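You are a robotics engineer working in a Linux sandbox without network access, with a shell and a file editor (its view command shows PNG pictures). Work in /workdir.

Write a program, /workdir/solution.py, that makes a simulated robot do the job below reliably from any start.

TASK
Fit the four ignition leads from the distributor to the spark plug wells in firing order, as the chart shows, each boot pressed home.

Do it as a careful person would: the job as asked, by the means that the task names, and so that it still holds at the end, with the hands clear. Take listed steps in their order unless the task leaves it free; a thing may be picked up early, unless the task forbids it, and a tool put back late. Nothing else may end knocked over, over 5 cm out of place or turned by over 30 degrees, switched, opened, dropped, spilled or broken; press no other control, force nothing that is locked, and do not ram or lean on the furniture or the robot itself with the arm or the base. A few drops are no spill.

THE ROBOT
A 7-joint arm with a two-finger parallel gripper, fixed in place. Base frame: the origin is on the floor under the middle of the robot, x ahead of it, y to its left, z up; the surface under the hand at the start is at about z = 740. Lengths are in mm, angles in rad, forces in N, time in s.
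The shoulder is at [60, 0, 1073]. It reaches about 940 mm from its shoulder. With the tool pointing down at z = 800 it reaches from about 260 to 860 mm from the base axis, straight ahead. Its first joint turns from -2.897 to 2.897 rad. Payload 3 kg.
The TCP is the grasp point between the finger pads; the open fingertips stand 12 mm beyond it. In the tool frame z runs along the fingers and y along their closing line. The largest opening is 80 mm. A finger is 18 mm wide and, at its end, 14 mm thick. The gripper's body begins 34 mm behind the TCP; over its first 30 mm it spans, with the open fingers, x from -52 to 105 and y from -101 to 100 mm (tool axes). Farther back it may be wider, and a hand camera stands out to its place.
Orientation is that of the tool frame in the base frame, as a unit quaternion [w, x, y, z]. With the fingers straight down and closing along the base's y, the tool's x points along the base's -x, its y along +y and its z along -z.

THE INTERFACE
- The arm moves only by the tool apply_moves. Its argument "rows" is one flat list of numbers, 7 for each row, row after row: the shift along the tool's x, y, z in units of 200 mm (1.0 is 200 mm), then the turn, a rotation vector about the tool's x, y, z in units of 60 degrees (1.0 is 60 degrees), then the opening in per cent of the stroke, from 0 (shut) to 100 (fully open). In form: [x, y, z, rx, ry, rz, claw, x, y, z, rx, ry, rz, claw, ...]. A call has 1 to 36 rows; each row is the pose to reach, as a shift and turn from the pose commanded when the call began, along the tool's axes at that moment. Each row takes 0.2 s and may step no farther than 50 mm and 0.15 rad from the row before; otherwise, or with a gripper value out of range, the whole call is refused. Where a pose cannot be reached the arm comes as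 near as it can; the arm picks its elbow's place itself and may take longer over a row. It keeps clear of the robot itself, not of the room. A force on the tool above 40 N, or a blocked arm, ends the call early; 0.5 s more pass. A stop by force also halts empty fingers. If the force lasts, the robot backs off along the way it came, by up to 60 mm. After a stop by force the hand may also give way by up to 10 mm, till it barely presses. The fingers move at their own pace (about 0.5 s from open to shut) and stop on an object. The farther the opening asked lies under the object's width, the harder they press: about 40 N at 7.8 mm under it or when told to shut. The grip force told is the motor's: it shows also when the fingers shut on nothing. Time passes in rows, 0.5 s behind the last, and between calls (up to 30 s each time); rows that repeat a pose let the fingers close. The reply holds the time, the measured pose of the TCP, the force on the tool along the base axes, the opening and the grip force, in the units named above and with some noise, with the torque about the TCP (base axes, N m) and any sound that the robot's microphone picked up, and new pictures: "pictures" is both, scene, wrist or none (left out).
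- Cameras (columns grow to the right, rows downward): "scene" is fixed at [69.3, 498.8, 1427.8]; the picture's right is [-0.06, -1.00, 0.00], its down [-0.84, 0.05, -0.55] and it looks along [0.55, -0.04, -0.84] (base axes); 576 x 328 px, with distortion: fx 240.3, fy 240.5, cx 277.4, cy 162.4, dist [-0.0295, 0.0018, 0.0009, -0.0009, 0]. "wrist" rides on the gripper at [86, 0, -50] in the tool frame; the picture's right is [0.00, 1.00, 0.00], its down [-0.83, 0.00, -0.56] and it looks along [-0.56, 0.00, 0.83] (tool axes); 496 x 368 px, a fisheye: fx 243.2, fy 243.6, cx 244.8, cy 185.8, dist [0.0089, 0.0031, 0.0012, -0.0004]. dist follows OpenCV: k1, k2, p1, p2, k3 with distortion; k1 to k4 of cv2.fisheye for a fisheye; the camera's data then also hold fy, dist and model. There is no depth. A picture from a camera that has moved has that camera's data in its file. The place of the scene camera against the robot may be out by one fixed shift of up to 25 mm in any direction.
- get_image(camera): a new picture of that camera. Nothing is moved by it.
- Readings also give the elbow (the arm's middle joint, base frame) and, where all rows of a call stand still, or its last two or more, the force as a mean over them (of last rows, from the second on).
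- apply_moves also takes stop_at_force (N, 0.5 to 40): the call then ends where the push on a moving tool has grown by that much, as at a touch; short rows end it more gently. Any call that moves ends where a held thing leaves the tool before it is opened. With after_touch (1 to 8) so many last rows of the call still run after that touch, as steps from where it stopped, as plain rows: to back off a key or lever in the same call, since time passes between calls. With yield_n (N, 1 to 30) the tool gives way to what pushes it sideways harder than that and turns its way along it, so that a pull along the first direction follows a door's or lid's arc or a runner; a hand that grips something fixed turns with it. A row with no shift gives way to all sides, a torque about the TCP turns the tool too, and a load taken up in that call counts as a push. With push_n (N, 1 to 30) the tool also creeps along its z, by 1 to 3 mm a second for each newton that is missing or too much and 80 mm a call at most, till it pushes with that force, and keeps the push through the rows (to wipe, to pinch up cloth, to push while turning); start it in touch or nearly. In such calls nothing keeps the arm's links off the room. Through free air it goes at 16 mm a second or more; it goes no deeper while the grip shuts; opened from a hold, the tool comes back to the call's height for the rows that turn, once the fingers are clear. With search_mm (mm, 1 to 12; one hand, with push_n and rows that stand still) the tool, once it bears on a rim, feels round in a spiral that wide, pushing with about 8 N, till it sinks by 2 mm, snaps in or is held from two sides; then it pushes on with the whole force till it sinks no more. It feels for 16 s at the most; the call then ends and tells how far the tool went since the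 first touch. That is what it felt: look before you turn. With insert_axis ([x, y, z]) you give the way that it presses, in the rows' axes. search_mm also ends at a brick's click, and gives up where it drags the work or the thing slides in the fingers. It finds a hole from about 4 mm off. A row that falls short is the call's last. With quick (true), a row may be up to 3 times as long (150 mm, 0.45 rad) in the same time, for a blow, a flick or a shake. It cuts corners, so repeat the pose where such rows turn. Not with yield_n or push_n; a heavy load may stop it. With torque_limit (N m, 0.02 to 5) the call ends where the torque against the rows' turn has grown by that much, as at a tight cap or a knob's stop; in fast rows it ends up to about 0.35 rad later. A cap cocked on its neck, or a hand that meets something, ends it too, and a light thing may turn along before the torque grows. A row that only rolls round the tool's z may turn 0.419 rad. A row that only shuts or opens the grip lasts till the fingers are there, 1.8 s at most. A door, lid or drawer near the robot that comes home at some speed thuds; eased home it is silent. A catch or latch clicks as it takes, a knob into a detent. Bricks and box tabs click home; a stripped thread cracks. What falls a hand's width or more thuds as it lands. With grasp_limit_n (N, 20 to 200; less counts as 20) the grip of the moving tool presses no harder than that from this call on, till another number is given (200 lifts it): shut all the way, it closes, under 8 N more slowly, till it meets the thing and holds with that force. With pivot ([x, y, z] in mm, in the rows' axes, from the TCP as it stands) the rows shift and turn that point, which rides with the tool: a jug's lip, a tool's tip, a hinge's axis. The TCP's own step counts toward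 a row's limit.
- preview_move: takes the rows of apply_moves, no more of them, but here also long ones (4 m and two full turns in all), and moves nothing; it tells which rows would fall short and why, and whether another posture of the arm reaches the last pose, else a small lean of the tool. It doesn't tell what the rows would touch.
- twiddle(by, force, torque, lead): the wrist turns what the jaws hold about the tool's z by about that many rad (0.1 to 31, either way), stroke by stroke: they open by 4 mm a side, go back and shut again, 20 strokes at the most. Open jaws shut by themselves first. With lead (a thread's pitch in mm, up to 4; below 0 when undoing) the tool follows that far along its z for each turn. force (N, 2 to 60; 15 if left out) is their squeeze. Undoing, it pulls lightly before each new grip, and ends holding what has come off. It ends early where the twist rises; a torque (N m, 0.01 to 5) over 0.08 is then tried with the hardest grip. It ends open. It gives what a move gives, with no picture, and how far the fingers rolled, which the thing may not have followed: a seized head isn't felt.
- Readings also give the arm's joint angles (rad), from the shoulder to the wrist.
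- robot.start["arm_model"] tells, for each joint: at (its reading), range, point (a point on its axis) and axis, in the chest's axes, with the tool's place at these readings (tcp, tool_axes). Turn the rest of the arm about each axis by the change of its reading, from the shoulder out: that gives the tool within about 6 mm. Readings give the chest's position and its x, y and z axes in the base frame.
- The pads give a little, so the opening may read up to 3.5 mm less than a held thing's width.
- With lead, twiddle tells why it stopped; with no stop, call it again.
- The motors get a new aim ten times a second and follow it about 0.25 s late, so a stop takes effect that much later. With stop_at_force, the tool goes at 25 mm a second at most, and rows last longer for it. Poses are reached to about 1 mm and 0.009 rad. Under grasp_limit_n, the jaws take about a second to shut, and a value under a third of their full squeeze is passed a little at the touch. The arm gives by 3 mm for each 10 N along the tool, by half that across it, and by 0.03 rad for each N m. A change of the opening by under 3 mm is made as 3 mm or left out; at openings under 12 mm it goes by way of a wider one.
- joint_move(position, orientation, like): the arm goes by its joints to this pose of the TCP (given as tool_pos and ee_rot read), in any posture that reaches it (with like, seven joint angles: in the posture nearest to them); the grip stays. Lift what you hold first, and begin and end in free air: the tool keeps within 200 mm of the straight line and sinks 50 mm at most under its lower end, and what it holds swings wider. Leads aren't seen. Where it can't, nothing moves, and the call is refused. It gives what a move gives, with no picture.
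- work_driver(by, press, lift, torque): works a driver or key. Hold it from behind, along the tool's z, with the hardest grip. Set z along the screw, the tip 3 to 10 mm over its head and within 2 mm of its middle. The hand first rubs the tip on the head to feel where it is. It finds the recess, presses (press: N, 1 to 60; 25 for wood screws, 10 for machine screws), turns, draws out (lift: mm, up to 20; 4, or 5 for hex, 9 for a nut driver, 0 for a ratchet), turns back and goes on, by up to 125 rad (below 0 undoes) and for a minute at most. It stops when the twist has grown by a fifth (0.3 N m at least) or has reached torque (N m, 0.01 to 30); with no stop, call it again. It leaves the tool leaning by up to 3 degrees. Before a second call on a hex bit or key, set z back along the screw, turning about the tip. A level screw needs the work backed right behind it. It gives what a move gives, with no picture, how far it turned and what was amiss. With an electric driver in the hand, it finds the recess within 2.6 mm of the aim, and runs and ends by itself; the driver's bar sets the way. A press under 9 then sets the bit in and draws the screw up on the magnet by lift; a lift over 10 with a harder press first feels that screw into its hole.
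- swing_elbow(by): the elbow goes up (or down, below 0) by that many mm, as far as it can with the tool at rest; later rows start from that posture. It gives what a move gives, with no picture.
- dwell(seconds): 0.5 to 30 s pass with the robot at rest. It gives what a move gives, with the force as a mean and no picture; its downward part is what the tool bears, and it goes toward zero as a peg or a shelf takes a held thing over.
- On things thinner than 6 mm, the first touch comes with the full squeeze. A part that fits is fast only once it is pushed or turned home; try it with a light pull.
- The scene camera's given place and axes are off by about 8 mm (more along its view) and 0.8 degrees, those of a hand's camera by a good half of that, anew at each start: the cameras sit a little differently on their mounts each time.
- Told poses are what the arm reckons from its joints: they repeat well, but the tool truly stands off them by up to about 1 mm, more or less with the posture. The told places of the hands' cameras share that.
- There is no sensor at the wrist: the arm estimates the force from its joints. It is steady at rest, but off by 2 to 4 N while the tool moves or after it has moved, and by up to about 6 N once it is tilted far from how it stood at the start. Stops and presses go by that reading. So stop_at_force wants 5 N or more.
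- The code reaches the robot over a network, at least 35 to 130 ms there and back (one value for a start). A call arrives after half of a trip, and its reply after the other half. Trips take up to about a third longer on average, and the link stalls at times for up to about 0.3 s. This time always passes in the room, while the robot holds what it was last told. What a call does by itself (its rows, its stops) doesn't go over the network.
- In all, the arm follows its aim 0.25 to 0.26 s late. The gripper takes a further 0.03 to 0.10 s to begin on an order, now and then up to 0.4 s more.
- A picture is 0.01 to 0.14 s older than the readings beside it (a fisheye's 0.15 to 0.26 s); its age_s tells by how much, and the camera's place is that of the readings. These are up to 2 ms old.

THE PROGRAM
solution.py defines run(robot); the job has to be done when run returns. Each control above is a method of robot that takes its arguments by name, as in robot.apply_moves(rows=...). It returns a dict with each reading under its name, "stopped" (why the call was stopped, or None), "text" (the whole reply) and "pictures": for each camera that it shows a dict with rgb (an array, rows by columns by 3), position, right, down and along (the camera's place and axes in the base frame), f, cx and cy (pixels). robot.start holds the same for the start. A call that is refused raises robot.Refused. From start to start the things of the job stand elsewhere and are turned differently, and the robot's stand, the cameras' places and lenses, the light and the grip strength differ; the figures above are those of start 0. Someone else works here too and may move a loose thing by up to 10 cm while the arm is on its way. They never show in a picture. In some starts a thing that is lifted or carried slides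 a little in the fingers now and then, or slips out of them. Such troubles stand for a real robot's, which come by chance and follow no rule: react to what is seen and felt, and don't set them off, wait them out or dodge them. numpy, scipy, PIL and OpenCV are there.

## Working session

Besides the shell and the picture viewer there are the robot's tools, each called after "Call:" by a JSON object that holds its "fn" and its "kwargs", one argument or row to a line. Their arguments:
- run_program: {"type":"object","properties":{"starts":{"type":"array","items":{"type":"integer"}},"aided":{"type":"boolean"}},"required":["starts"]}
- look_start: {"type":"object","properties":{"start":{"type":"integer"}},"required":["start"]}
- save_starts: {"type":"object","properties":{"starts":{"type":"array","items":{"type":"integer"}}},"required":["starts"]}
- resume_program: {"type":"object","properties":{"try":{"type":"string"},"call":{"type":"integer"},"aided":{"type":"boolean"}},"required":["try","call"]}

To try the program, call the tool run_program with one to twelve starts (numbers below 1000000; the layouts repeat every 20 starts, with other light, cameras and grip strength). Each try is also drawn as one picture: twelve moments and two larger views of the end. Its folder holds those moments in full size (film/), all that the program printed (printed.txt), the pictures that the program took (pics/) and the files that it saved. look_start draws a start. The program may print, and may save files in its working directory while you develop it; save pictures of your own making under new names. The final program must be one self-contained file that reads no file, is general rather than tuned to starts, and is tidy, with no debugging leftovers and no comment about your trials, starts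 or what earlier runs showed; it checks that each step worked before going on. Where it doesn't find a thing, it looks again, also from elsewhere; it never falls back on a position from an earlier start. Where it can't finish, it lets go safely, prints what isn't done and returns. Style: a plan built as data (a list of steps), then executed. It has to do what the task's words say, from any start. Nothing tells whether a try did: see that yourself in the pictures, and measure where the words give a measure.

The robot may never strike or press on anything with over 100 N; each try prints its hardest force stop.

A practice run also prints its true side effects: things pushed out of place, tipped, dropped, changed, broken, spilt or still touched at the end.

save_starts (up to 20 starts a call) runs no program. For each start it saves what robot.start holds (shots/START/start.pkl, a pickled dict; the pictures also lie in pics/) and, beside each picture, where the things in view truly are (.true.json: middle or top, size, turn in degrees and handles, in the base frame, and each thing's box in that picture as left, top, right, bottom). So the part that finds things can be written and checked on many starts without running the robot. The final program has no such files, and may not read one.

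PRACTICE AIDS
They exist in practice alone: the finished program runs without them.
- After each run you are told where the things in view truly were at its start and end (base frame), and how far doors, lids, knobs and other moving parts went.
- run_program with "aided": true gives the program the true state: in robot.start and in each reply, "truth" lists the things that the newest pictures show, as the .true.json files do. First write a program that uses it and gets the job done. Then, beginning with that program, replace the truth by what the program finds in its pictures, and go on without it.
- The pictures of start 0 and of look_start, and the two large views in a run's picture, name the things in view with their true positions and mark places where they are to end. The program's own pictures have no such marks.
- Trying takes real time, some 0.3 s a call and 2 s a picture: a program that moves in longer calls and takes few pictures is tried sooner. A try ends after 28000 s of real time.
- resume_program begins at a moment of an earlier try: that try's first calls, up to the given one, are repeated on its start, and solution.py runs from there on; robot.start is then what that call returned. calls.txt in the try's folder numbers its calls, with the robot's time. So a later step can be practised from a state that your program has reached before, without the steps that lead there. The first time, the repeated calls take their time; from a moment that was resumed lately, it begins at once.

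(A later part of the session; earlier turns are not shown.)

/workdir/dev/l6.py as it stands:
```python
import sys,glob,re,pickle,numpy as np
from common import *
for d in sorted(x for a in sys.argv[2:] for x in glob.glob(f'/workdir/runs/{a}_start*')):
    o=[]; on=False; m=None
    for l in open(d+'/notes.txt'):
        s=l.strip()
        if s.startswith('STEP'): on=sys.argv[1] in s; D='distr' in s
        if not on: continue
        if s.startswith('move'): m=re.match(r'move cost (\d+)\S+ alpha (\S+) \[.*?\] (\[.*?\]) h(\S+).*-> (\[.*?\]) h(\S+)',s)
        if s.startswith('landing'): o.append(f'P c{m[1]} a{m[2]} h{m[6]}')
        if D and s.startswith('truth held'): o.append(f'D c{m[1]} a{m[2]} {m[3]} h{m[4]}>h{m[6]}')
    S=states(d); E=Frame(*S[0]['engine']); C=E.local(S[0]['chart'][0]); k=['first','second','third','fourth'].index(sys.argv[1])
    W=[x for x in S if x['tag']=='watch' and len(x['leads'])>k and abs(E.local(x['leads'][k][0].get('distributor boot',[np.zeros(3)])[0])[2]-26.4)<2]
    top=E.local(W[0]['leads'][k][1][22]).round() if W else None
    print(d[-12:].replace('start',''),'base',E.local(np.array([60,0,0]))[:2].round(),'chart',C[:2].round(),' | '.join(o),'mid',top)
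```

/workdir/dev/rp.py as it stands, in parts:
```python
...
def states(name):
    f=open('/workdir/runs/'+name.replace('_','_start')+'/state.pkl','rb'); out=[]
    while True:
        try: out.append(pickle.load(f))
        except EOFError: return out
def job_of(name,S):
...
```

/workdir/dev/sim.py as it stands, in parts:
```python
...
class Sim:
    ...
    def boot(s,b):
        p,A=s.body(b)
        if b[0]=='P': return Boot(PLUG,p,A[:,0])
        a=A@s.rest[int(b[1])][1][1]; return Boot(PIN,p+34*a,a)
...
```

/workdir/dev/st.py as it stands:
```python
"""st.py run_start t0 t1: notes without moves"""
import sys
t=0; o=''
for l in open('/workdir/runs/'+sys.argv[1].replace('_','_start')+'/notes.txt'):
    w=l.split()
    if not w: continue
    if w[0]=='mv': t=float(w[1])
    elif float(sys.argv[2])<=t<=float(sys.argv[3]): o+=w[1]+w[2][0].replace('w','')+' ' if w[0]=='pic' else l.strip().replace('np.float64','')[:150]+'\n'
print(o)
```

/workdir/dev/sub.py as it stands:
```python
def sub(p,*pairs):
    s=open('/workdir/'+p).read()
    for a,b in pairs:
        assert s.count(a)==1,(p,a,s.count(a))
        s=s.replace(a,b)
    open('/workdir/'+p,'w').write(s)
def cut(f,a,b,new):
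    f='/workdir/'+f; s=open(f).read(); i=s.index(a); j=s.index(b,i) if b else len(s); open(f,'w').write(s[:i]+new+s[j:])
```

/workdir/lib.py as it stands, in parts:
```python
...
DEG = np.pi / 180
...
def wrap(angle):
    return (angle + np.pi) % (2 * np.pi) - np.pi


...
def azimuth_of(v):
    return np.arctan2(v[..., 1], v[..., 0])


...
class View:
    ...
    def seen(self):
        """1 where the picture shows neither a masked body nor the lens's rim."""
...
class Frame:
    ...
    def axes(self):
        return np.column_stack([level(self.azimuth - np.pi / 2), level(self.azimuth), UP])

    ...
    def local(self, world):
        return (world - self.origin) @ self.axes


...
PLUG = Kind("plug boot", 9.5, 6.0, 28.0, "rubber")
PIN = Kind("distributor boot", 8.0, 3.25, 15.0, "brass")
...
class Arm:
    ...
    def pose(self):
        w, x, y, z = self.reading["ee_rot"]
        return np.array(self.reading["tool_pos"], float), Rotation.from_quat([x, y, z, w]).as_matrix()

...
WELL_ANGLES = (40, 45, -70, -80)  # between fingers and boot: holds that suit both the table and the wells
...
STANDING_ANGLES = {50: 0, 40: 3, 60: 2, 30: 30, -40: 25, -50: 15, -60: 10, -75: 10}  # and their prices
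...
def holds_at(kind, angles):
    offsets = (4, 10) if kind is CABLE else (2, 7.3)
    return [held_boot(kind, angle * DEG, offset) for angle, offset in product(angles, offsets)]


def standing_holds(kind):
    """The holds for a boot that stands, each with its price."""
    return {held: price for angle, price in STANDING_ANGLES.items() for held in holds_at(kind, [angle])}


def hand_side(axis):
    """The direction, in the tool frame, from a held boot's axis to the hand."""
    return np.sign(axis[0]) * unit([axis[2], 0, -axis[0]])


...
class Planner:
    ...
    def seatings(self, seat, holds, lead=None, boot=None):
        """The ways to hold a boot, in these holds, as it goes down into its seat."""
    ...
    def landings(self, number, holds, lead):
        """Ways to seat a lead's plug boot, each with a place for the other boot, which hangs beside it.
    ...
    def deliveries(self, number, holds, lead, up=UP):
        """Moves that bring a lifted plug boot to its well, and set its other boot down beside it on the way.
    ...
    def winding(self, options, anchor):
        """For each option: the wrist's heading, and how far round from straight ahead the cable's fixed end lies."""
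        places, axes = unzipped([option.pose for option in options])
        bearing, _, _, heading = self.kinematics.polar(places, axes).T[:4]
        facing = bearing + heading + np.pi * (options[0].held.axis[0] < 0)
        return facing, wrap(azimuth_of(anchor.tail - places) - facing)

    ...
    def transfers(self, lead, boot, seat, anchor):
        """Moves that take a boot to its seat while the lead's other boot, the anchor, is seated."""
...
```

Call:
{"fn": "run_program", "kwargs": {
  "starts": [180,181,184,186,187,189,191,192,193,195,197,198],
  "aided": true
}}

```text
start 180: the program ran to its end; ended at 2037 s after 823 calls; force stops 0; side effects: none; picture: runs/037_start180/film.png
truly, at the start (base frame, mm): ignition lead middle [193.0, 645.0, 744.0]; spark plug boot middle [80.0, 620.0, 749.0], turned -66.0 degrees; distributor boot middle [105.0, 581.0, 748.0], turned -67.0 degrees; ignition lead middle [165.0, 548.0, 744.0]; spark plug boot middle [55.0, 512.0, 749.0], turned -60.0 degrees; distributor boot middle [83.0, 475.0, 748.0], turned -60.0 degrees; ignition lead middle [439.0, 231.0, 789.0]; spark plug boot middle [376.0, 167.0, 750.0], turned -38.0 degrees; distributor boot middle [416.0, 143.0, 748.0], turned -38.0 degrees; ignition lead middle [591.0, 43.0, 744.0]; spark plug boot middle [476.0, 47.0, 749.0], turned -81.0 degrees; distributor boot middle [490.0, 3.0, 748.0], turned -81.0 degrees
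truly, at the end (base frame, mm): ignition lead middle [344.0, 448.0, 927.0]; spark plug boot middle [263.0, 451.0, 813.0], turned -33.0 degrees; distributor boot middle [433.0, 419.0, 846.0], turned 20.0 degrees; ignition lead middle [436.0, 369.0, 924.0]; spark plug boot middle [437.0, 277.0, 813.0], turned 114.0 degrees; distributor boot middle [433.0, 476.0, 846.0], turned 105.0 degrees; ignition lead middle [370.0, 452.0, 911.0]; spark plug boot middle [321.0, 393.0, 814.0], turned -65.0 degrees; distributor boot middle [461.0, 448.0, 846.0], turned 146.0 degrees; ignition lead middle [363.0, 403.0, 912.0]; spark plug boot middle [379.0, 335.0, 813.0], turned -29.0 degrees; distributor boot middle [406.0, 448.0, 846.0], turned 60.0 degrees
seat the fourth lead's distributor boot: the boot is not home yet
seat the fourth lead's distributor boot: the fingers did not close on the distributor boot alone
seat the fourth lead's distributor boot: the fingers did not close on the distributor boot alone
seat the fourth lead's distributor boot: the fingers did not close on the distributor boot alone
seat the fourth lead's distributor boot: the arm was stopped: stopped in row 29: the force on the tool changed by as much as was asked; the commanded pose now lies on the row's line, as far along as the tool got
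seat the fourth lead's distributor boot: the boot is not home yet
All four leads are fitted.

start 181: the program ran to its end; ended at 1294 s after 542 calls; force stops 0; side effects: none; picture: runs/037_start181/film.png
truly, at the start (base frame, mm): ignition lead middle [161.0, 797.0, 747.0]; spark plug boot middle [63.0, 737.0, 757.0], turned -49.0 degrees; distributor boot middle [94.0, 713.0, 749.0], turned -50.0 degrees; ignition lead middle [106.0, 744.0, 745.0]; spark plug boot middle [55.0, 642.0, 749.0], turned -14.0 degrees; distributor boot middle [100.0, 635.0, 748.0], turned -16.0 degrees; ignition lead middle [513.0, 353.0, 744.0]; spark plug boot middle [439.0, 262.0, 749.0], turned -21.0 degrees; distributor boot middle [484.0, 252.0, 748.0], turned -21.0 degrees; ignition lead middle [680.0, 330.0, 744.0]; spark plug boot middle [627.0, 228.0, 749.0], turned -16.0 degrees; distributor boot middle [673.0, 222.0, 748.0], turned -16.0 degrees
truly, at the end (base frame, mm): ignition lead middle [422.0, 532.0, 913.0]; spark plug boot middle [379.0, 477.0, 813.0], turned -75.0 degrees; distributor boot middle [405.0, 589.0, 846.0], turned 61.0 degrees; ignition lead middle [380.0, 568.0, 933.0]; spark plug boot middle [321.0, 535.0, 813.0], turned -41.0 degrees; distributor boot middle [462.0, 589.0, 846.0], turned 89.0 degrees; ignition lead middle [419.0, 515.0, 924.0]; spark plug boot middle [437.0, 419.0, 813.0], turned 103.0 degrees; distributor boot middle [433.0, 617.0, 846.0], turned 82.0 degrees; ignition lead middle [354.0, 611.0, 895.0]; spark plug boot middle [263.0, 593.0, 813.0], turned -20.0 degrees; distributor boot middle [433.0, 561.0, 846.0], turned 27.0 degrees
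seat the fourth lead's plug boot: the fingers did not close on the cable alone
All four leads are fitted.

start 184: the program ran to its end; ended at 1127 s after 480 calls; force stops 0; side effects: none; picture: runs/037_start184/film.png
truly, at the start (base frame, mm): ignition lead middle [185.0, 728.0, 744.0]; spark plug boot middle [86.0, 668.0, 749.0], turned -48.0 degrees; distributor boot middle [122.0, 639.0, 748.0], turned -48.0 degrees; ignition lead middle [300.0, 634.0, 744.0]; spark plug boot middle [192.0, 620.0, 749.0], turned -82.0 degrees; distributor boot middle [205.0, 575.0, 748.0], turned -82.0 degrees; ignition lead middle [665.0, 289.0, 744.0]; spark plug boot middle [563.0, 236.0, 749.0], turned -51.0 degrees; distributor boot middle [597.0, 204.0, 748.0], turned -51.0 degrees; ignition lead middle [784.0, 253.0, 744.0]; spark plug boot middle [708.0, 166.0, 749.0], turned -30.0 degrees; distributor boot middle [751.0, 149.0, 748.0], turned -30.0 degrees
truly, at the end (base frame, mm): ignition lead middle [533.0, 500.0, 909.0]; spark plug boot middle [485.0, 441.0, 813.0], turned -67.0 degrees; distributor boot middle [511.0, 554.0, 846.0], turned 93.0 degrees; ignition lead middle [466.0, 560.0, 847.0]; spark plug boot middle [369.0, 557.0, 813.0], turned -127.0 degrees; distributor boot middle [539.0, 525.0, 846.0], turned -68.0 degrees; ignition lead middle [487.0, 529.0, 932.0]; spark plug boot middle [427.0, 499.0, 813.0], turned -41.0 degrees; distributor boot middle [568.0, 554.0, 846.0], turned 49.0 degrees; ignition lead middle [532.0, 478.0, 925.0]; spark plug boot middle [543.0, 383.0, 813.0], turned 67.0 degrees; distributor boot middle [540.0, 582.0, 846.0], turned 27.0 degrees
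All four leads are fitted.

start 186: the program ran to its end; ended at 1185 s after 504 calls; force stops 0; side effects: none; picture: runs/037_start186/film.png
truly, at the start (base frame, mm): ignition lead middle [605.0, 427.0, 744.0]; spark plug boot middle [511.0, 493.0, 749.0], turned -114.0 degrees; distributor boot middle [499.0, 449.0, 748.0], turned -114.0 degrees; ignition lead middle [676.0, 291.0, 744.0]; spark plug boot middle [564.0, 319.0, 749.0], turned -93.0 degrees; distributor boot middle [569.0, 273.0, 748.0], turned -93.0 degrees; ignition lead middle [518.0, -143.0, 752.0]; spark plug boot middle [406.0, -121.0, 749.0], turned -88.0 degrees; distributor boot middle [413.0, -167.0, 748.0], turned -89.0 degrees; ignition lead middle [566.0, -256.0, 744.0]; spark plug boot middle [451.0, -262.0, 749.0], turned -76.0 degrees; distributor boot middle [469.0, -305.0, 748.0], turned -76.0 degrees
truly, at the end (base frame, mm): ignition lead middle [597.0, 117.0, 931.0]; spark plug boot middle [555.0, 183.0, 813.0], turned -76.0 degrees; distributor boot middle [653.0, 40.0, 846.0], turned -32.0 degrees; ignition lead middle [619.0, 77.0, 932.0]; spark plug boot middle [555.0, 101.0, 814.0], turned -98.0 degrees; distributor boot middle [693.0, 40.0, 846.0], turned 3.0 degrees; ignition lead middle [623.0, -4.0, 924.0]; spark plug boot middle [555.0, -63.0, 813.0], turned 53.0 degrees; distributor boot middle [693.0, 80.0, 846.0], turned 37.0 degrees; ignition lead middle [593.0, 61.0, 931.0]; spark plug boot middle [555.0, 19.0, 813.0], turned -83.0 degrees; distributor boot middle [653.0, 80.0, 846.0], turned 4.0 degrees
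All four leads are fitted.

start 187: the program ran to its end; ended at 1399 s after 594 calls; force stops 0; side effects: none; picture: runs/037_start187/film.png
truly, at the start (base frame, mm): ignition lead middle [176.0, 742.0, 744.0]; spark plug boot middle [87.0, 668.0, 749.0], turned -39.0 degrees; distributor boot middle [127.0, 644.0, 748.0], turned -39.0 degrees; ignition lead middle [209.0, 456.0, 790.0]; spark plug boot middle [119.0, 433.0, 750.0], turned -56.0 degrees; distributor boot middle [150.0, 398.0, 748.0], turned -58.0 degrees; ignition lead middle [484.0, 199.0, 744.0]; spark plug boot middle [400.0, 116.0, 749.0], turned -20.0 degrees; distributor boot middle [445.0, 107.0, 748.0], turned -20.0 degrees; ignition lead middle [677.0, 119.0, 744.0]; spark plug boot middle [567.0, 84.0, 749.0], turned -61.0 degrees; distributor boot middle [595.0, 47.0, 748.0], turned -61.0 degrees; firing order chart middle [503.0, 631.0, 873.0], turned -39.0 degrees
truly, at the end (base frame, mm): ignition lead middle [429.0, 368.0, 925.0]; spark plug boot middle [437.0, 277.0, 813.0], turned 105.0 degrees; distributor boot middle [433.0, 476.0, 846.0], turned 91.0 degrees; ignition lead middle [343.0, 388.0, 866.0]; spark plug boot middle [263.0, 451.0, 813.0], turned 19.0 degrees; distributor boot middle [433.0, 419.0, 846.0], turned -2.0 degrees; ignition lead middle [387.0, 415.0, 932.0]; spark plug boot middle [321.0, 393.0, 813.0], turned -63.0 degrees; distributor boot middle [462.0, 448.0, 846.0], turned 21.0 degrees; ignition lead middle [372.0, 402.0, 929.0]; spark plug boot middle [379.0, 335.0, 813.0], turned -22.0 degrees; distributor boot middle [405.0, 448.0, 846.0], turned 74.0 degrees
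seat the third lead's plug boot: the boot found no way in
All four leads are fitted.

start 189: the program ran to its end; ended at 1482 s after 649 calls; force stops 0; side effects: none; picture: runs/037_start189/film.png
truly, at the start (base frame, mm): ignition lead middle [688.0, -27.0, 744.0]; spark plug boot middle [636.0, 76.0, 749.0], turned -142.0 degrees; distributor boot middle [604.0, 43.0, 748.0], turned -142.0 degrees; ignition lead middle [555.0, -109.0, 744.0]; spark plug boot middle [492.0, -27.0, 749.0], turned -149.0 degrees; distributor boot middle [456.0, -57.0, 748.0], turned -148.0 degrees; ignition lead middle [324.0, -474.0, 744.0]; spark plug boot middle [230.0, -403.0, 749.0], turned -101.0 degrees; distributor boot middle [227.0, -449.0, 748.0], turned -101.0 degrees; ignition lead middle [210.0, -561.0, 744.0]; spark plug boot middle [104.0, -516.0, 749.0], turned -102.0 degrees; distributor boot middle [101.0, -562.0, 748.0], turned -102.0 degrees; firing order chart middle [695.0, -480.0, 873.0], turned -130.0 degrees
truly, at the end (base frame, mm): ignition lead middle [439.0, -359.0, 925.0]; spark plug boot middle [348.0, -366.0, 813.0], turned 24.0 degrees; distributor boot middle [547.0, -363.0, 846.0], turned 12.0 degrees; ignition lead middle [449.0, -293.0, 922.0]; spark plug boot middle [406.0, -309.0, 813.0], turned -98.0 degrees; distributor boot middle [519.0, -335.0, 846.0], turned -3.0 degrees; ignition lead middle [493.0, -320.0, 932.0]; spark plug boot middle [464.0, -250.0, 813.0], turned -148.0 degrees; distributor boot middle [518.0, -391.0, 846.0], turned -77.0 degrees; ignition lead middle [530.0, -265.0, 918.0]; spark plug boot middle [522.0, -193.0, 813.0], turned -120.0 degrees; distributor boot middle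 [490.0, -362.0, 846.0], turned -87.0 degrees
seat the fourth lead's distributor boot: something is in the fingers' way
All four leads are fitted.

start 191: the program ran to its end; ended at 3693 s after 1610 calls; force stops 2, the hardest at 40 N; side effects: none; picture: runs/037_start191/film.png
truly, at the start (base frame, mm): ignition lead middle [159.0, 812.0, 744.0]; spark plug boot middle [44.0, 811.0, 749.0], turned -78.0 degrees; distributor boot middle [60.0, 767.0, 748.0], turned -78.0 degrees; ignition lead middle [254.0, 749.0, 744.0]; spark plug boot middle [161.0, 680.0, 749.0], turned -42.0 degrees; distributor boot middle [200.0, 654.0, 748.0], turned -42.0 degrees; ignition lead middle [684.0, 447.0, 744.0]; spark plug boot middle [591.0, 380.0, 749.0], turned -43.0 degrees; distributor boot middle [626.0, 356.0, 748.0], turned -46.0 degrees; ignition lead middle [648.0, 321.0, 744.0]; spark plug boot middle [551.0, 258.0, 749.0], turned -47.0 degrees; distributor boot middle [588.0, 230.0, 748.0], turned -45.0 degrees
truly, at the end (base frame, mm): ignition lead middle [481.0, 475.0, 828.0]; spark plug boot middle [414.0, 512.0, 813.0], turned -45.0 degrees; distributor boot middle [491.0, 548.0, 756.0], turned 46.0 degrees; ignition lead middle [254.0, 749.0, 744.0]; spark plug boot middle [161.0, 679.0, 749.0], turned -42.0 degrees; distributor boot middle [200.0, 654.0, 748.0], turned -42.0 degrees; ignition lead middle [684.0, 447.0, 744.0]; spark plug boot middle [591.0, 380.0, 749.0], turned -43.0 degrees; distributor boot middle [626.0, 356.0, 748.0], turned -46.0 degrees; ignition lead middle [397.0, 635.0, 897.0]; spark plug boot middle [299.0, 628.0, 813.0], turned -31.0 degrees; distributor boot middle [469.0, 596.0,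 846.0], turned 7.0 degrees; firing order chart middle [628.0, 780.0, 873.0], turned -48.0 degrees
seat the second lead's distributor boot: the boot is not home yet
seat the second lead's distributor boot: the boot is not home yet
seat the second lead's distributor boot: the boot is not home yet
seat the second lead's distributor boot: the boot is not home yet
seat the second lead's distributor boot: the boot is not home yet
seat the second lead's distributor boot: the boot is not home yet
seat the second lead's distributor boot: the fingers did not close on the cable alone
seat the second lead's distributor boot: the boot is not home yet
seat the second lead's distributor boot: the boot is not home yet
seat the second lead's distributor boot: the boot is not home yet
seat the second lead's distributor boot: the boot is not home yet
seat the second lead's distributor boot: something is in the fingers' way
seat the second lead's distributor boot: the boot is not home yet
seat the second lead's distributor boot: the boot is not home yet
seat the second lead's distributor boot: the fingers did not close on the distributor boot alone
seat the second lead's distributor boot: the boot is not home yet
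seat the second lead's distributor boot: the boot is not home yet
seat the second lead's distributor boot: the boot is not home yet
seat the second lead's distributor boot: the boot is not home yet
seat the second lead's distributor boot: the boot is not home yet
seat the second lead's distributor boot: something is in the fingers' way
seat the second lead's distributor boot: the boot is not home yet
seat the second lead's distributor boot: the boot is not home yet
seat the second lead's distributor boot: the fingers did not close on the distributor boot alone
Not done: seat the second lead's distributor boot; seat the third lead's plug boot; seat the third lead's distributor boot; seat the fourth lead's plug boot; seat the fourth lead's distributor boot; check all boots; stand clear

start 192: the program ran to its end; ended at 1140 s after 473 calls; force stops 0; side effects: none; picture: runs/037_start192/film.png
truly, at the start (base frame, mm): ignition lead middle [183.0, 780.0, 744.0]; spark plug boot middle [91.0, 710.0, 749.0], turned -42.0 degrees; distributor boot middle [130.0, 684.0, 748.0], turned -41.0 degrees; ignition lead middle [222.0, 712.0, 744.0]; spark plug boot middle [154.0, 618.0, 749.0], turned -24.0 degrees; distributor boot middle [199.0, 606.0, 748.0], turned -24.0 degrees; ignition lead middle [760.0, 364.0, 749.0]; spark plug boot middle [645.0, 353.0, 750.0], turned -74.0 degrees; distributor boot middle [664.0, 314.0, 749.0], turned -75.0 degrees; ignition lead middle [779.0, 355.0, 744.0]; spark plug boot middle [716.0, 253.0, 749.0], turned -21.0 degrees; distributor boot middle [784.0, 246.0, 748.0], turned -12.0 degrees
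truly, at the end (base frame, mm): ignition lead middle [513.0, 538.0, 878.0]; spark plug boot middle [450.0, 477.0, 813.0], turned -63.0 degrees; distributor boot middle [476.0, 589.0, 846.0], turned 69.0 degrees; ignition lead middle [404.0, 578.0, 905.0]; spark plug boot middle [334.0, 593.0, 813.0], turned -50.0 degrees; distributor boot middle [504.0, 561.0, 846.0], turned -24.0 degrees; ignition lead middle [506.0, 511.0, 927.0]; spark plug boot middle [508.0, 419.0, 813.0], turned 82.0 degrees; ignition lead middle [450.0, 576.0, 931.0]; spark plug boot middle [392.0, 535.0, 813.0], turned -47.0 degrees
seat the third lead's distributor boot: something is in the fingers' way
All four leads are fitted.

start 193: the program ran to its end; ended at 1176 s after 528 calls; force stops 0; side effects: none; picture: runs/037_start193/film.png
truly, at the start (base frame, mm): ignition lead middle [548.0, 638.0, 744.0]; spark plug boot middle [447.0, 584.0, 749.0], turned -50.0 degrees; distributor boot middle [481.0, 552.0, 748.0], turned -50.0 degrees; ignition lead middle [530.0, 500.0, 744.0]; spark plug boot middle [424.0, 454.0, 749.0], turned -55.0 degrees; distributor boot middle [456.0, 420.0, 748.0], turned -55.0 degrees; ignition lead middle [532.0, -168.0, 744.0]; spark plug boot middle [449.0, -89.0, 749.0], turned -122.0 degrees; distributor boot middle [430.0, -131.0, 748.0], turned -122.0 degrees; ignition lead middle [549.0, -278.0, 744.0]; spark plug boot middle [469.0, -195.0, 749.0], turned -124.0 degrees; distributor boot middle [448.0, -237.0, 748.0], turned -124.0 degrees
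truly, at the end (base frame, mm): ignition lead middle [573.0, 188.0, 930.0]; spark plug boot middle [505.0, 201.0, 813.0], turned -109.0 degrees; distributor boot middle [643.0, 140.0, 846.0], turned 1.0 degrees; ignition lead middle [553.0, 225.0, 931.0]; spark plug boot middle [505.0, 283.0, 813.0], turned -50.0 degrees; distributor boot middle [603.0, 141.0, 846.0], turned 12.0 degrees; ignition lead middle [548.0, 156.0, 935.0]; spark plug boot middle [505.0, 119.0, 813.0], turned -78.0 degrees; distributor boot middle [603.0, 180.0, 846.0], turned 57.0 degrees; ignition lead middle [567.0, 104.0, 925.0]; spark plug boot middle [505.0, 37.0, 813.0], turned 65.0 degrees; distributor boot middle [643.0, 180.0, 846.0], turned 59.0 degrees
seat the second lead's distributor boot: the arm was stopped: stopped in row 7: the held thing left the tool; the commanded pose is now the measured one
All four leads are fitted.

start 195: the program ran to its end; ended at 956 s after 404 calls; force stops 0; side effects: none; picture: runs/037_start195/film.png
truly, at the start (base frame, mm): ignition lead middle [228.0, 745.0, 744.0]; spark plug boot middle [153.0, 658.0, 749.0], turned -29.0 degrees; distributor boot middle [196.0, 641.0, 748.0], turned -30.0 degrees; ignition lead middle [194.0, 562.0, 744.0]; spark plug boot middle [94.0, 506.0, 749.0], turned -49.0 degrees; distributor boot middle [129.0, 475.0, 748.0], turned -49.0 degrees; ignition lead middle [615.0, 174.0, 744.0]; spark plug boot middle [500.0, 165.0, 749.0], turned -74.0 degrees; distributor boot middle [519.0, 123.0, 748.0], turned -74.0 degrees; ignition lead middle [716.0, 172.0, 747.0]; spark plug boot middle [601.0, 160.0, 750.0], turned -74.0 degrees; distributor boot middle [621.0, 119.0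, 748.0], turned -73.0 degrees
truly, at the end (base frame, mm): ignition lead middle [417.0, 430.0, 932.0]; spark plug boot middle [414.0, 371.0, 813.0], turned -64.0 degrees; distributor boot middle [441.0, 483.0, 846.0], turned 46.0 degrees; ignition lead middle [377.0, 476.0, 931.0]; spark plug boot middle [299.0, 486.0, 813.0], turned -22.0 degrees; distributor boot middle [469.0, 455.0, 846.0], turned 16.0 degrees; ignition lead middle [415.0, 458.0, 933.0]; spark plug boot middle [356.0, 429.0, 813.0], turned -37.0 degrees; distributor boot middle [497.0, 483.0, 846.0], turned 86.0 degrees; ignition lead middle [465.0, 403.0, 925.0]; spark plug boot middle [472.0, 313.0, 813.0], turned 121.0 degrees; distributor boot middle [469.0, 511.0, 846.0], turned 105.0 degrees
All four leads are fitted.

start 197: the program ran to its end; ended at 1136 s after 495 calls; force stops 0; side effects: none; picture: runs/037_start197/film.png
truly, at the start (base frame, mm): ignition lead middle [270.0, 697.0, 746.0]; spark plug boot middle [166.0, 761.0, 749.0], turned -111.0 degrees; distributor boot middle [160.0, 672.0, 749.0], turned -93.0 degrees; ignition lead middle [199.0, 612.0, 744.0]; spark plug boot middle [138.0, 514.0, 749.0], turned -22.0 degrees; distributor boot middle [183.0, 504.0, 748.0], turned -21.0 degrees; ignition lead middle [691.0, 201.0, 745.0]; spark plug boot middle [580.0, 169.0, 750.0], turned -63.0 degrees; distributor boot middle [608.0, 131.0, 748.0], turned -62.0 degrees; ignition lead middle [591.0, 196.0, 744.0]; spark plug boot middle [495.0, 132.0, 749.0], turned -45.0 degrees; distributor boot middle [532.0, 104.0, 748.0], turned -46.0 degrees
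truly, at the end (base frame, mm): ignition lead middle [414.0, 443.0, 931.0]; spark plug boot middle [334.0, 451.0, 813.0], turned -43.0 degrees; distributor boot middle [504.0, 419.0, 846.0], turned 3.0 degrees; ignition lead middle [452.0, 393.0, 933.0]; spark plug boot middle [450.0, 335.0, 813.0], turned -36.0 degrees; distributor boot middle [476.0, 448.0, 846.0], turned 36.0 degrees; ignition lead middle [499.0, 368.0, 925.0]; spark plug boot middle [508.0, 277.0, 813.0], turned 104.0 degrees; distributor boot middle [504.0, 476.0, 846.0], turned 106.0 degrees; ignition lead middle [449.0, 429.0, 930.0]; spark plug boot middle [392.0, 393.0, 813.0], turned -62.0 degrees; distributor boot middle [532.0, 447.0, 846.0], turned 18.0 degrees
All four leads are fitted.

start 198: the program ran to its end; ended at 1110 s after 472 calls; force stops 0; side effects: none; picture: runs/037_start198/film.png
truly, at the start (base frame, mm): ignition lead middle [161.0, 723.0, 744.0]; spark plug boot middle [59.0, 669.0, 749.0], turned -51.0 degrees; distributor boot middle [93.0, 637.0, 748.0], turned -51.0 degrees; ignition lead middle [228.0, 694.0, 744.0]; spark plug boot middle [139.0, 621.0, 749.0], turned -39.0 degrees; distributor boot middle [179.0, 597.0, 748.0], turned -39.0 degrees; ignition lead middle [493.0, 286.0, 744.0]; spark plug boot middle [380.0, 265.0, 749.0], turned -45.0 degrees; distributor boot middle [417.0, 237.0, 748.0], turned -45.0 degrees; ignition lead middle [721.0, 201.0, 744.0]; spark plug boot middle [620.0, 144.0, 749.0], turned -49.0 degrees; distributor boot middle [655.0, 114.0, 748.0], turned -49.0 degrees
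truly, at the end (base frame, mm): ignition lead middle [422.0, 496.0, 936.0]; spark plug boot middle [414.0, 441.0, 813.0], turned -54.0 degrees; distributor boot middle [441.0, 554.0, 846.0], turned 152.0 degrees; ignition lead middle [465.0, 475.0, 925.0]; spark plug boot middle [472.0, 383.0, 813.0], turned 92.0 degrees; distributor boot middle [469.0, 582.0, 846.0], turned 73.0 degrees; ignition lead middle [426.0, 545.0, 916.0]; spark plug boot middle [356.0, 499.0, 813.0], turned -44.0 degrees; distributor boot middle [497.0, 554.0, 846.0], turned 67.0 degrees; ignition lead middle [376.0, 555.0, 930.0]; spark plug boot middle [299.0, 557.0, 813.0], turned -31.0 degrees; distributor boot middle [469.0, 525.0, 846.0], turned 7.0 degrees
All four leads are fitted.
```

```bash
cd /workdir; python dev/s.py 037 191 180 | sed -E 's/ (refu|prev)//g; s/!boot is not home yet//g; s/@[0-9]+//g; s/fingers did not close on/miss/g; s/distributor boot alone/boot/g; s/something is in fingers. way/way/g'; python dev/s.py 037 181 184 187 189 192 193 | sed -E 's/ (refu|prev)//g; s/@[0-9]+//g' | grep -E "==|!|c[5-9][0-9]a[0-9]+ (held|d)" | cut -c1-250; cd dev; python l6.py second 029 030 036 037 | awk '{print}' | grep -E "_1[0-9]*(1|4|2) " | cut -c1-200
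```

```text
== 191 Not done: seat the second lead's distributor boot; seat the third lead's plug bo 
1P c4a45 c4a45 d2 p-0 | 1D f c5a50 d2 p0 
2P c48a90 c31a90 c4a45 c12a45 d1 p0 | 2D f c81a50 d1 p7 F40 p6 F40 p7 p7 p6 SNAG SNAG SNAG SNAG  | 2D.1 f(83,39,-41) f(83,40,-45) freeerr15 Tinf/R20 c23a40 SNAG SNAG  | 2D.2 f T242/R4 c6a50 SNAG SNAG SNAG  | 2D.3 f(61,25,9) T228/R3 c3a50 SNAG SNAG  | 2D.4 f f(110,-60,-59) Tinf/Rinf c4a50 POP c22a50  | 2D.5 c39a-90 c15a-90 c39a-90 c7a-90 c12a-70 c36a-70 d1 p-0  | 2D.6 f T219/R8 c15a60 !miss cable alone | 2D.7 f T255/R21 c23a40 SNAG SNAG  | 2D.8 f f f Tinf/R30 c32a40  | 2D.9 f T250/Rinf c7a50 POP c23a50  | 2D.10 c43a-125 c11a-125 c40a70 c10a70 c4a45 c27a45 d1 p-0  | 2D.11 f T221/R7 c10a40 !way | 2D.12 f T213/R2 c6a60 SNAG SNAG SNAG  | 2D.13 f T231/R17 c18a50  | 2D.14 f f T203/Rinf c203a-60 !miss boot | 2D.15 f f(147,106,-55) Tinf/Rinf c7a50 POP c24a50  | 2D.16 c36a90 c8a90 c39a90 c7a90 c4a45 c30a45 d1 p1  | 2D.17 f(10,19,17) T388/R7 c8a40  | 2D.18 f(29,59,-66) f(17,61,-52) Tinf/Rinf c1a50 POP c25a50  | 2D.19 c40a70 c9a70 c40a70 c10a70 c12a-70 c31a-70 d1 p0  | 2D.20 f(36,32,26) T328/R6 c9a40 !way | 2D.21 f(36,33,26) T297/R23 c28a50  | 2D.22 f(50,37,2) freeerr6 Tinf/R42 c43a60  | 2D.23 f(85,51,9) T193/Rinf c199a-75 !miss boot
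== 180 All four leads are fitted. 
1P c40a90 c9a90 c6a40 c3a40 d6 p-0 | 1D f c5a50 d1 p-0 
2P c5a45 c15a45 c21a45 d1 p0 | 2D f c19a50 d1 p-0 
3P c4a45 c6a45 d4 p0 | 3D f c9a50 d1 p1 
4P c39a90 c1a90 c39a90 c1a90 c9a40 c46a40 c48a40 c136a40 d6 p9 p7 p-0 SNAG | 4D f(-22,-49,-58) f(-23,-56,-60) Tinf/R14 c14a50 THUD  | 4D.1 f(-37,-91,-70) f(-37,-91,-71) c57a-60 !miss boot SNAG | 4D.2 f(-73,-82,-69) c69a-60 !miss boot | 4D.3 f(-90,-94,-67) T147/R75 c147a40 !miss boot | 4D.4 f(-63,-107,-68) T194/R76 c197a40 !arm was stopped: stopped in row 29: force on too SNAG SNAG SNAG | 4D.5 f(-58,-107,-67) Tinf/R47 c59a50  | 4D.6 f(-40,-94,-68) f(-41,-94,-67) T174/R85 c175a-60 c183a-60 c201a-75 helderr7 d5 p-0 | check  | stand 
== 181 All four leads are fitted. 
2P c24a-70 ready0.59 c17a-70 helderr3 d4 p0 | 2D f c83a50 d1 p1 
3P c39a90 c5a90 c5a45 c7a45 d4 p-0 | 3D f c61a60 d1 p1 
4P c87a90 !fingers did not close on cable alone | 4P.1 c95a110 c28a110 c90a-90 c6a-90 c12a-70 ready0.57 c17a-70 d4 p8 p-2 | 4D f c33a40 d1 p0 | check  | stand 
== 184 All four leads are fitted. 
2P c21a-70 ready0.56 c22a-70 d5 p9 p-1 | 2D f c81a50 d1 p0 
== 187 All four leads are fitted. 
3P c19a-70 c14a-70 helderr4 d24 !boot found no way in c11a-83 | 3P.1 c4a45 c7a45 d7 p-0 | 3D f c10a50 d1 p-0 
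== 189 All four leads are fitted. 
4P c39a90 c5a90 c12a-70 ready0.59 c24a-70 d1 p1 p-1 | 4D f freeerr28 c26a40 !something is in fingers' way | 4D.1 f c28a60 d1 p2 p2 | check  | stand 
== 192 All four leads are fitted. 
2P c18a-70 ready0.56 c20a-70 helderr4 d7 p10 p1 p-1 SNAG | 2D f c83a50 d1 p1 
3P c18a-70 c23a-70 d7 p-0 | 3D f c41a40 !something is in fingers' way | 3D.1 f c91a-75 d2 p-0 
4P c39a90 c7a90 c6a40 c17a40 d4 p0 | 4D f c54a50 d2 p-0 | check  | stand 
== 193 All four leads are fitted. 
2P c6a45 c17a45 c23a45 d4 p-0 | 2D f c21a50 !arm was stopped: stopped in row 7: held thing left t | 2D.1 f c39a50 d4 p0 
029_121 base [ 156. -562.] chart [-79. 272.] P c17 a-70 h165 | D c55 a40 [93, -12, 34] h10>h-82 mid [ 49. 136.  10.]
029_124 base [  49. -613.] chart [-97. 201.] P c20 a-70 h157 | D c60 a40 [81, -24, 34] h-15>h-60 mid [ 46. 139.  21.]
029_131 base [ 154. -613.] chart [ -2. 244.] P c12 a45 h8 | D c52 a40 [91, 0, 35] h-4>h-82 mid [-76.  75.  22.]
029_132 base [ 106. -612.] chart [ 47. 282.] P c12 a45 h8 | D c52 a40 [90, -5, 36] h-4>h-82 mid [-72.  94.  28.]
029_134 base [  51. -563.] chart [114. 227.] P c21 a-70 h157 | D c35 a40 [84, -24, 35] h15>h-135 mid [  5.  27. 193.]
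030_141 base [ 150. -563.] chart [-77. 268.] P c16 a-70 h165 | D c79 a50 [87, -20, 34] h109>h-83 mid [ 74.  90. 158.]
030_142 base [   6. -495.] chart [-89. 219.] P c12 a45 h7 | D c13 a50 [89, 6, 34] h109>h-135 mid [-12.  13. 187.]
030_144 base [  53. -613.] chart [-96. 200.] P c21 a-70 h158 | D c81 a40 [85, -10, 34] h150>h-105 mid [ 65.  83. 170.]
030_151 base [ 155. -612.] chart [ -7. 244.] P c35 a45 h38 | D c76 a-75 [83, 8, 30] h-110>h105 mid [  1.  12. 191.]
030_152 base [ 103. -612.] chart [ 46. 280.] P c18 a-70 h165 | D c80 a50 [84, -18, 34] h102>h-83 mid [ 78.  89. 156.]
036_161 base [ 154. -563.] chart [-75. 268.] P c17 a-70 h165 | D c73 a30 [95, -11, 34] h134>h-142 mid [ -7.  24. 184.]
036_164 base [  53. -612.] chart [-95. 200.] P c20 a-70 h158 | D c83 a50 [83, -21, 33] h92>h-105 mid [ 65.  85. 164.]
036_171 base [ 151. -613.] chart [ -8. 243.] P c12 a45 h7 | D c82 a50 [85, -3, 35] h43>h112 mid [-76.   3. 146.]
036_172 base [ 102. -613.] chart [ 41. 279.] P c12 a45 h7 | D c81 a50 [90, 2, 36] h51>h112 mid [-63.   0. 155.]
036_174 base [  53. -563.] chart [113. 229.] P c12 a45 h8 | D c51 a40 [91, 10, 35] h38>h-135 mid [ 11.  25. 196.]
037_181 base [ 148. -564.] chart [-71. 273.] P c17 a-70 h165 | D c82 a50 [91, -15, 35] h148>h-83 mid [ 73.  91. 162.]
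037_184 base [  50. -613.] chart [-96. 199.] P c21 a-70 h157 | D c81 a50 [89, -20, 33] h100>h-98 mid [ 67.  86. 162.]
037_191 base [ 151. -613.] chart [ -4. 241.] P c12 a45 h7 | D c80 a50 [92, -1, 35] h44>h112 | P c36 a-70 h157 | D c36 a-70 [36, -112, 490] h157>h157 | P c27 a45 h7 | D c27 a45 [57, -108, 490] h7>h7 | 
037_192 base [  99. -614.] chart [ 41. 282.] P c19 a-70 h165 | D c83 a50 [86, -11, 35] h142>h-83 mid [ 76.  93. 154.]
```

```bash
cd /workdir/dev && cat > k4.py <<'E'
"""k4.py names: for the second lead: deliveries by physical heading; seatings at its tower by heading"""
from rp import *
lib.note=lambda *a:None
def side(job,held,axes): return int(round(wrap(azimuth_of(-(axes@hand_side(held.axis)))-job.room.engine.azimuth)/DEG/15)*15)
def al(h): return round(np.arctan2(h.axis[0],h.axis[2])/DEG)
num=int(sys.argv[1])
for name in sys.argv[2:]:
    S=[S for S in states(name) if S['tag']=='loose' and len(job_of(name,S).room.fitted)==num]
    first=min(s['n'] for s in states(name) if s['tag']=='watch' and len(job_of(name,s).room.fitted)>num)
    job=job_of(name,[s for s in S if s['n']<first][-1]); room=job.room; P=job.planner
    lead=[l for l in room.loose if l.is_relaxed][0]
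    def show(tag,items):
        T={}
        for k,c,x in items:
            if k not in T or c<T[k][0]: T[k]=(c,x)
        print(name,tag,' '.join(f'h{k}:{c:.0f}/{x}' for k,(c,x) in sorted(T.items()) if c<130))
    H=holds_at(PLUG,WELL_ANGLES)
    show('land',[(side(job,o.held,o.pose[1]),o.cost,al(o.held)) for o,s in P.landings(num,H,lead)])
    show('deliv',[(side(job,m.held,m.path[-1][1]),m.cost,al(m.held)) for m in P.deliveries(num,H,lead)])
    show('seat',[(side(job,o.held,o.pose[1]),o.cost+STANDING_ANGLES[al(o.held)],al(o.held)) for o in P.seatings(room.seats[num,PIN],standing_holds(PIN))])
E
python k4.py 1 037_191 037_184 037_186
```

```text
037_191 land h-60:52/40 h-45:27/40 h-30:17/45 h-15:14/40 h0:12/40 h15:12/40 h30:18/40 h45:24/40 h150:62/40 h165:37/40
037_191 deliv h-30:22/-70 h-15:17/-70 h0:12/40 h15:12/40 h30:18/40 h45:24/40
037_191 seat h-105:24/40 h-90:19/40 h-75:19/40 h-60:38/-60 h-45:46/-60 h-30:35/-60 h-15:26/40 h0:31/40 h15:66/-60 h30:109/30 h45:109/-60 h60:79/-50 h75:84/-60 h90:102/50 h105:64/50 h120:95/50
037_184 land h-60:52/40 h-45:26/45 h-30:16/40 h-15:14/40 h0:12/40 h15:12/40 h30:18/40 h45:24/40 h150:63/40 h165:37/40
037_184 deliv h-30:22/-70 h-15:14/40 h0:12/40 h15:13/40 h30:18/40
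037_184 seat h-120:12/40 h-105:12/50 h-90:19/50 h-75:19/40 h-60:38/40 h-45:46/-60 h-30:34/-60 h-15:27/40 h0:31/40 h15:64/-60 h30:107/-75 h45:110/-60 h60:79/-50 h75:84/-60 h90:102/50 h105:64/50 h120:114/40
037_186 land h-45:35/40 h-30:28/40 h-15:15/40 h0:13/40 h15:12/40 h30:15/40 h45:21/40 h60:36/40 h150:109/40 h165:37/40
037_186 deliv h-30:29/-70 h-15:15/40 h0:13/40 h15:12/40 h30:15/40 h45:21/40
037_186 seat h-180:8/40 h-165:6/40 h-150:3/40 h-135:0/50 h-120:0/50 h-105:5/50 h-90:20/60 h-75:19/40 h-60:28/40 h-45:44/-60 h-30:38/-60 h-15:31/40 h0:26/40 h15:52/-50 h30:82/-60 h45:115/30 h60:107/-50 h75:79/-50 h90:105/50 h105:75/60 h120:64/50 h135:96/50 h150:100/30 h165:52/40 h180:31/40
```

```bash
cd /workdir/dev && cat > k5.py <<'E'
"""k5.py num names: transfers by class, for the first look at this lead's free boot"""
from rp import *
lib.note=lambda *a:None
def side(job,held,axes): return int(round(wrap(azimuth_of(-(axes@hand_side(held.axis)))-job.room.engine.azimuth)/DEG))
def al(h): return round(np.arctan2(h.axis[0],h.axis[2])/DEG)
num=int(sys.argv[1])
for name in sys.argv[2:]:
    S=next(s for s in states(name) if s['tag']=='watch' and len(job_of(name,s).room.fitted)>num)
    job=job_of(name,S); room=job.room; P=job.planner; lead=room.fitted[num]; boot,anchor,seat=lead.boots[PIN],lead.boots[PLUG],room.seats[num,PIN]
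    print(name,room.engine.local(boot.tip).round())
    info={}; tp=P.tethered_paths
    def spy(pairing,anchor,upright):
        for path,price in tp(pairing,anchor,upright):
            info[id(path)]=(pairing,upright,price,path); yield path,price
    P.tethered_paths=spy
    all_angles=dict(lib.STANDING_ANGLES)
    for a,pr in all_angles.items():
        lib.STANDING_ANGLES={a:pr}; seen=set()
        for m in P.transfers(lead,boot,seat,anchor):
            p,up,price,_=info[id(m.path)]; (f0,a0),(f1,a1)=P.winding([p.grasp],anchor),P.winding([p.seating],anchor); spin=(f1-f0)[0]
            k=(round(spin/1.5),np.sign(p.sweep),round(side(job,m.held,m.path[-1][1])/90))
            if k in seen or m.cost>125: continue
            seen.add(k); print(f'  a{a} c{m.cost:.0f} h{side(job,m.held,m.path[0][1])}>h{side(job,m.held,m.path[-1][1])} spin{spin/DEG:.0f} sweep{p.sweep/DEG:.0f} grasp{p.grasp.cost:.0f} seat{p.seating.cost:.0f} wind{p.cost-p.grasp.cost-p.seating.cost:.0f} path{m.cost-p.cost:.0f} up{up}')
    lib.STANDING_ANGLES=all_angles
E
export OMP_NUM_THREADS=1 OPENBLAS_NUM_THREADS=1; (python k5.py 1 037_191 037_181 > ../tmp/a.txt 2>&1 & python k5.py 1 037_184 036_172 > ../tmp/b.txt 2>&1; wait; cat ../tmp/a.txt ../tmp/b.txt)
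```

```text
037_191 [90. -0.  1.]
  a50 c80 h45>h112 spin69 sweep119 grasp4 seat59 wind13 path5 up0
  a50 c82 h75>h112 spin41 sweep116 grasp4 seat59 wind15 path5 up0
  a50 c86 h-1>h-83 spin-84 sweep-240 grasp1 seat21 wind47 path17 up0
  a50 c95 h127>h-83 spin-206 sweep-244 grasp6 seat21 wind47 path22 up1
  a40 c90 h-8>h-83 spin-77 sweep-231 grasp10 seat18 wind49 path13 up0
  a40 c96 h-8>h-23 spin-17 sweep-231 grasp10 seat25 wind47 path13 up0
  a40 c102 h53>h-83 spin-134 sweep-235 grasp18 seat18 wind53 path13 up0
  a60 c94 h45>h112 spin69 sweep119 grasp6 seat70 wind13 path5 up0
  a60 c96 h75>h112 spin41 sweep116 grasp6 seat70 wind15 path5 up0
  a-60 c102 h83>h-75 spin207 sweep118 grasp40 seat21 wind19 path22 up1
  a-60 c103 h68>h-75 spin221 sweep119 grasp39 seat21 wind20 path22 up1
  a-75 c81 h60>h-75 spin229 sweep119 grasp14 seat22 wind20 path26 up1
  a-75 c83 h75>h-75 spin215 sweep118 grasp16 seat22 wind19 path26 up1
  a-75 c113 h-16>h-75 spin-64 sweep-231 grasp24 seat23 wind45 path20 up0
037_181 [ 92. -18.   1.]
  a50 c83 h150>h-83 spin-231 sweep-220 grasp11 seat19 wind32 path20 up1
  a50 c87 h120>h-83 spin-201 sweep-220 grasp12 seat19 wind36 path20 up1
  a50 c93 h30>h-83 spin-114 sweep-217 grasp1 seat19 wind48 path24 up0
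  a40 c90 h0>h-83 spin-84 sweep-209 grasp9 seat17 wind48 path15 up0
  a40 c92 h142>h-83 spin-224 sweep-220 grasp23 seat17 wind33 path19 up1
  a40 c96 h127>h-83 spin-209 sweep-220 grasp24 seat17 wind35 path19 up1
  a60 c95 h112>h-83 spin-193 sweep-219 grasp4 seat27 wind37 path26 up1
  a60 c102 h150>h-98 spin-245 sweep-224 grasp9 seat28 wind32 path34 up1
  a30 c87 h135>h-143 spin83 sweep135 grasp60 seat8 wind14 path5 up1
  a30 c89 h-30>h-150 spin239 sweep149 grasp49 seat8 wind22 path10 up1
  a30 c96 h135>h-128 spin98 sweep135 grasp60 seat13 wind12 path12 up1
  a30 c97 h-15>h-165 spin209 sweep143 grasp55 seat13 wind20 path9 up1
  a-60 c101 h67>h-68 spin225 sweep145 grasp34 seat24 wind21 path23 up1
  a-60 c102 h82>h-68 spin211 sweep143 grasp36 seat24 wind20 path23 up1
  a-75 c87 h90>h-75 spin196 sweep142 grasp17 seat23 wind19 path28 up1
  a-75 c89 h67>h-75 spin218 sweep145 grasp18 seat23 wind20 path28 up1
  a-75 c99 h-30>h-75 spin-48 sweep-216 grasp11 seat22 wind47 path19 up0
  a-75 c105 h-38>h-75 spin-41 sweep-208 grasp14 seat23 wind48 path20 up0
037_184 [ 80. -28.   1.]
  a50 c81 h104>h-98 spin-197 sweep-212 grasp4 seat23 wind33 path21 up1
  a50 c88 h30>h-98 spin-124 sweep-203 grasp4 seat23 wind40 path21 up1
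  a40 c97 h119>h-105 spin-222 sweep-214 grasp22 seat23 wind31 path21 up1
  a40 c98 h104>h-105 spin-206 sweep-213 grasp21 seat23 wind32 path21 up1
  a40 c99 h0>h-105 spin-104 sweep-200 grasp12 seat23 wind41 path22 up1
  a60 c99 h60>h-90 spin-144 sweep-209 grasp3 seat29 wind40 path28 up1
  a60 c103 h30>h-90 spin-115 sweep-208 grasp3 seat29 wind43 path27 up1
  a30 c124 h141>h-60 spin-201 sweep-214 grasp54 seat20 wind34 path16 up0
  a-60 c109 h89>h-98 spin179 sweep149 grasp38 seat27 wind18 path26 up1
  a-60 c110 h60>h-83 spin224 sweep154 grasp36 seat26 wind21 path27 up1
  a-75 c92 h52>h-75 spin240 sweep152 grasp11 seat29 wind22 path30 up1
  a-75 c108 h-39>h-68 spin-33 sweep-206 grasp11 seat31 wind46 path20 up0
  a-75 c110 h-23>h-75 spin-53 sweep-198 grasp14 seat30 wind48 path19 up0
036_172 [85.  2.  1.]
  a50 c83 h52>h112 spin62 sweep116 grasp4 seat61 wind13 path6 up0
  a50 c87 h0>h-83 spin-83 sweep-242 grasp1 seat22 wind46 path18 up0
  a50 c97 h127>h-83 spin-207 sweep-246 grasp4 seat22 wind48 path23 up1
  a50 c113 h127>h-98 spin-222 sweep-246 grasp4 seat30 wind46 path33 up1
  a40 c89 h-8>h-83 spin-76 sweep-233 grasp9 seat19 wind48 path14 up0
  a40 c96 h-8>h-23 spin-16 sweep-233 grasp9 seat26 wind46 path15 up0
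  a40 c100 h52>h-83 spin-134 sweep-237 grasp13 seat19 wind54 path14 up0
  a40 c110 h135>h-83 spin-215 sweep-247 grasp23 seat18 wind47 path21 up1
  a60 c96 h37>h112 spin76 sweep118 grasp6 seat71 wind14 path5 up0
  a60 c97 h75>h112 spin41 sweep114 grasp6 seat71 wind14 path5 up0
  a60 c116 h30>h-83 spin-112 sweep-243 grasp3 seat31 wind54 path27 up1
  a60 c119 h105>h-90 spin-191 sweep-244 grasp6 seat33 wind49 path32 up1
  a-60 c105 h90>h-75 spin199 sweep119 grasp33 seat25 wind18 path28 up1
  a-60 c106 h60>h-75 spin227 sweep123 grasp32 seat25 wind20 path28 up1
  a-75 c85 h52>h-75 spin235 sweep117 grasp16 seat21 wind20 path28 up1
```

```bash
cd /workdir/dev && python - <<'E'
import sys
sys.path.insert(0,'/workdir/dev')
from sub import *
import os; os.chdir('/workdir')
sub('dev/k5.py',("    S=next(s for s in states(name) if s['tag']=='watch' and","    name,*after=name.split(':'); after=int(after[0]) if after else 0\n    S=next(s for s in states(name) if s['n']>after and s['tag']=='watch' and"),("m.cost>125","m.cost>(290 if after else 125)"))
E
python st.py 037_191 880 1000 | cut -c1-150 | grep -v found | head; python k5.py 1 037_191:72
```

```text
free [(0.77)] [61. 25.  9.] True
truth free est-true [ 0.01 -1.06 -0.72] tilt 91.90 90 yaw 44.00
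options 7 170.75 147 10.49
options 128 121.33 450 0.00
options 422 22.05 442 0.00
options 392 2.00 425 0.00
NB costs 227.55 2.67
move cost 2.67 alpha 50 [12.   0.  15.3] [164, 33, 51] h100 t[3, -67] -> [100, 1, 120] h97 t[0, -50] q [ 0.72  0.3   0.    1.56 -0.    1.28 -1.81]
93 94s 95 96s NB snag [-2.5  1.3  0.2]
NB snag [-4.2  3.7 -1.2]
037_191 [63. 21.  8.]
  a50 c253 h-91>h-83 spin8 sweep105 grasp187 seat19 wind37 path9 up0
  a40 c242 h-91>h-83 spin8 sweep105 grasp179 seat16 wind37 path9 up0
  a40 c258 h-91>h-30 spin61 sweep105 grasp179 seat24 wind47 path8 up0
  a30 c246 h-91>h-60 spin31 sweep105 grasp191 seat13 wind34 path7 up0
  a30 c261 h-91>h-38 spin53 sweep105 grasp191 seat18 wind43 path8 up0
  a-40 c258 h-91>h-60 spin31 sweep105 grasp201 seat15 wind34 path7 up0
  a-40 c268 h-91>h-45 spin46 sweep105 grasp201 seat18 wind40 path9 up0
  a-50 c262 h-91>h-60 spin31 sweep105 grasp202 seat16 wind34 path9 up0
  a-50 c269 h-91>h-45 spin46 sweep105 grasp202 seat17 wind40 path9 up0
  a-60 c286 h-91>h-53 spin38 sweep105 grasp219 seat20 wind36 path11 up0
  a-60 c289 h-91>h-38 spin53 sweep105 grasp219 seat16 wind43 path11 up0
```

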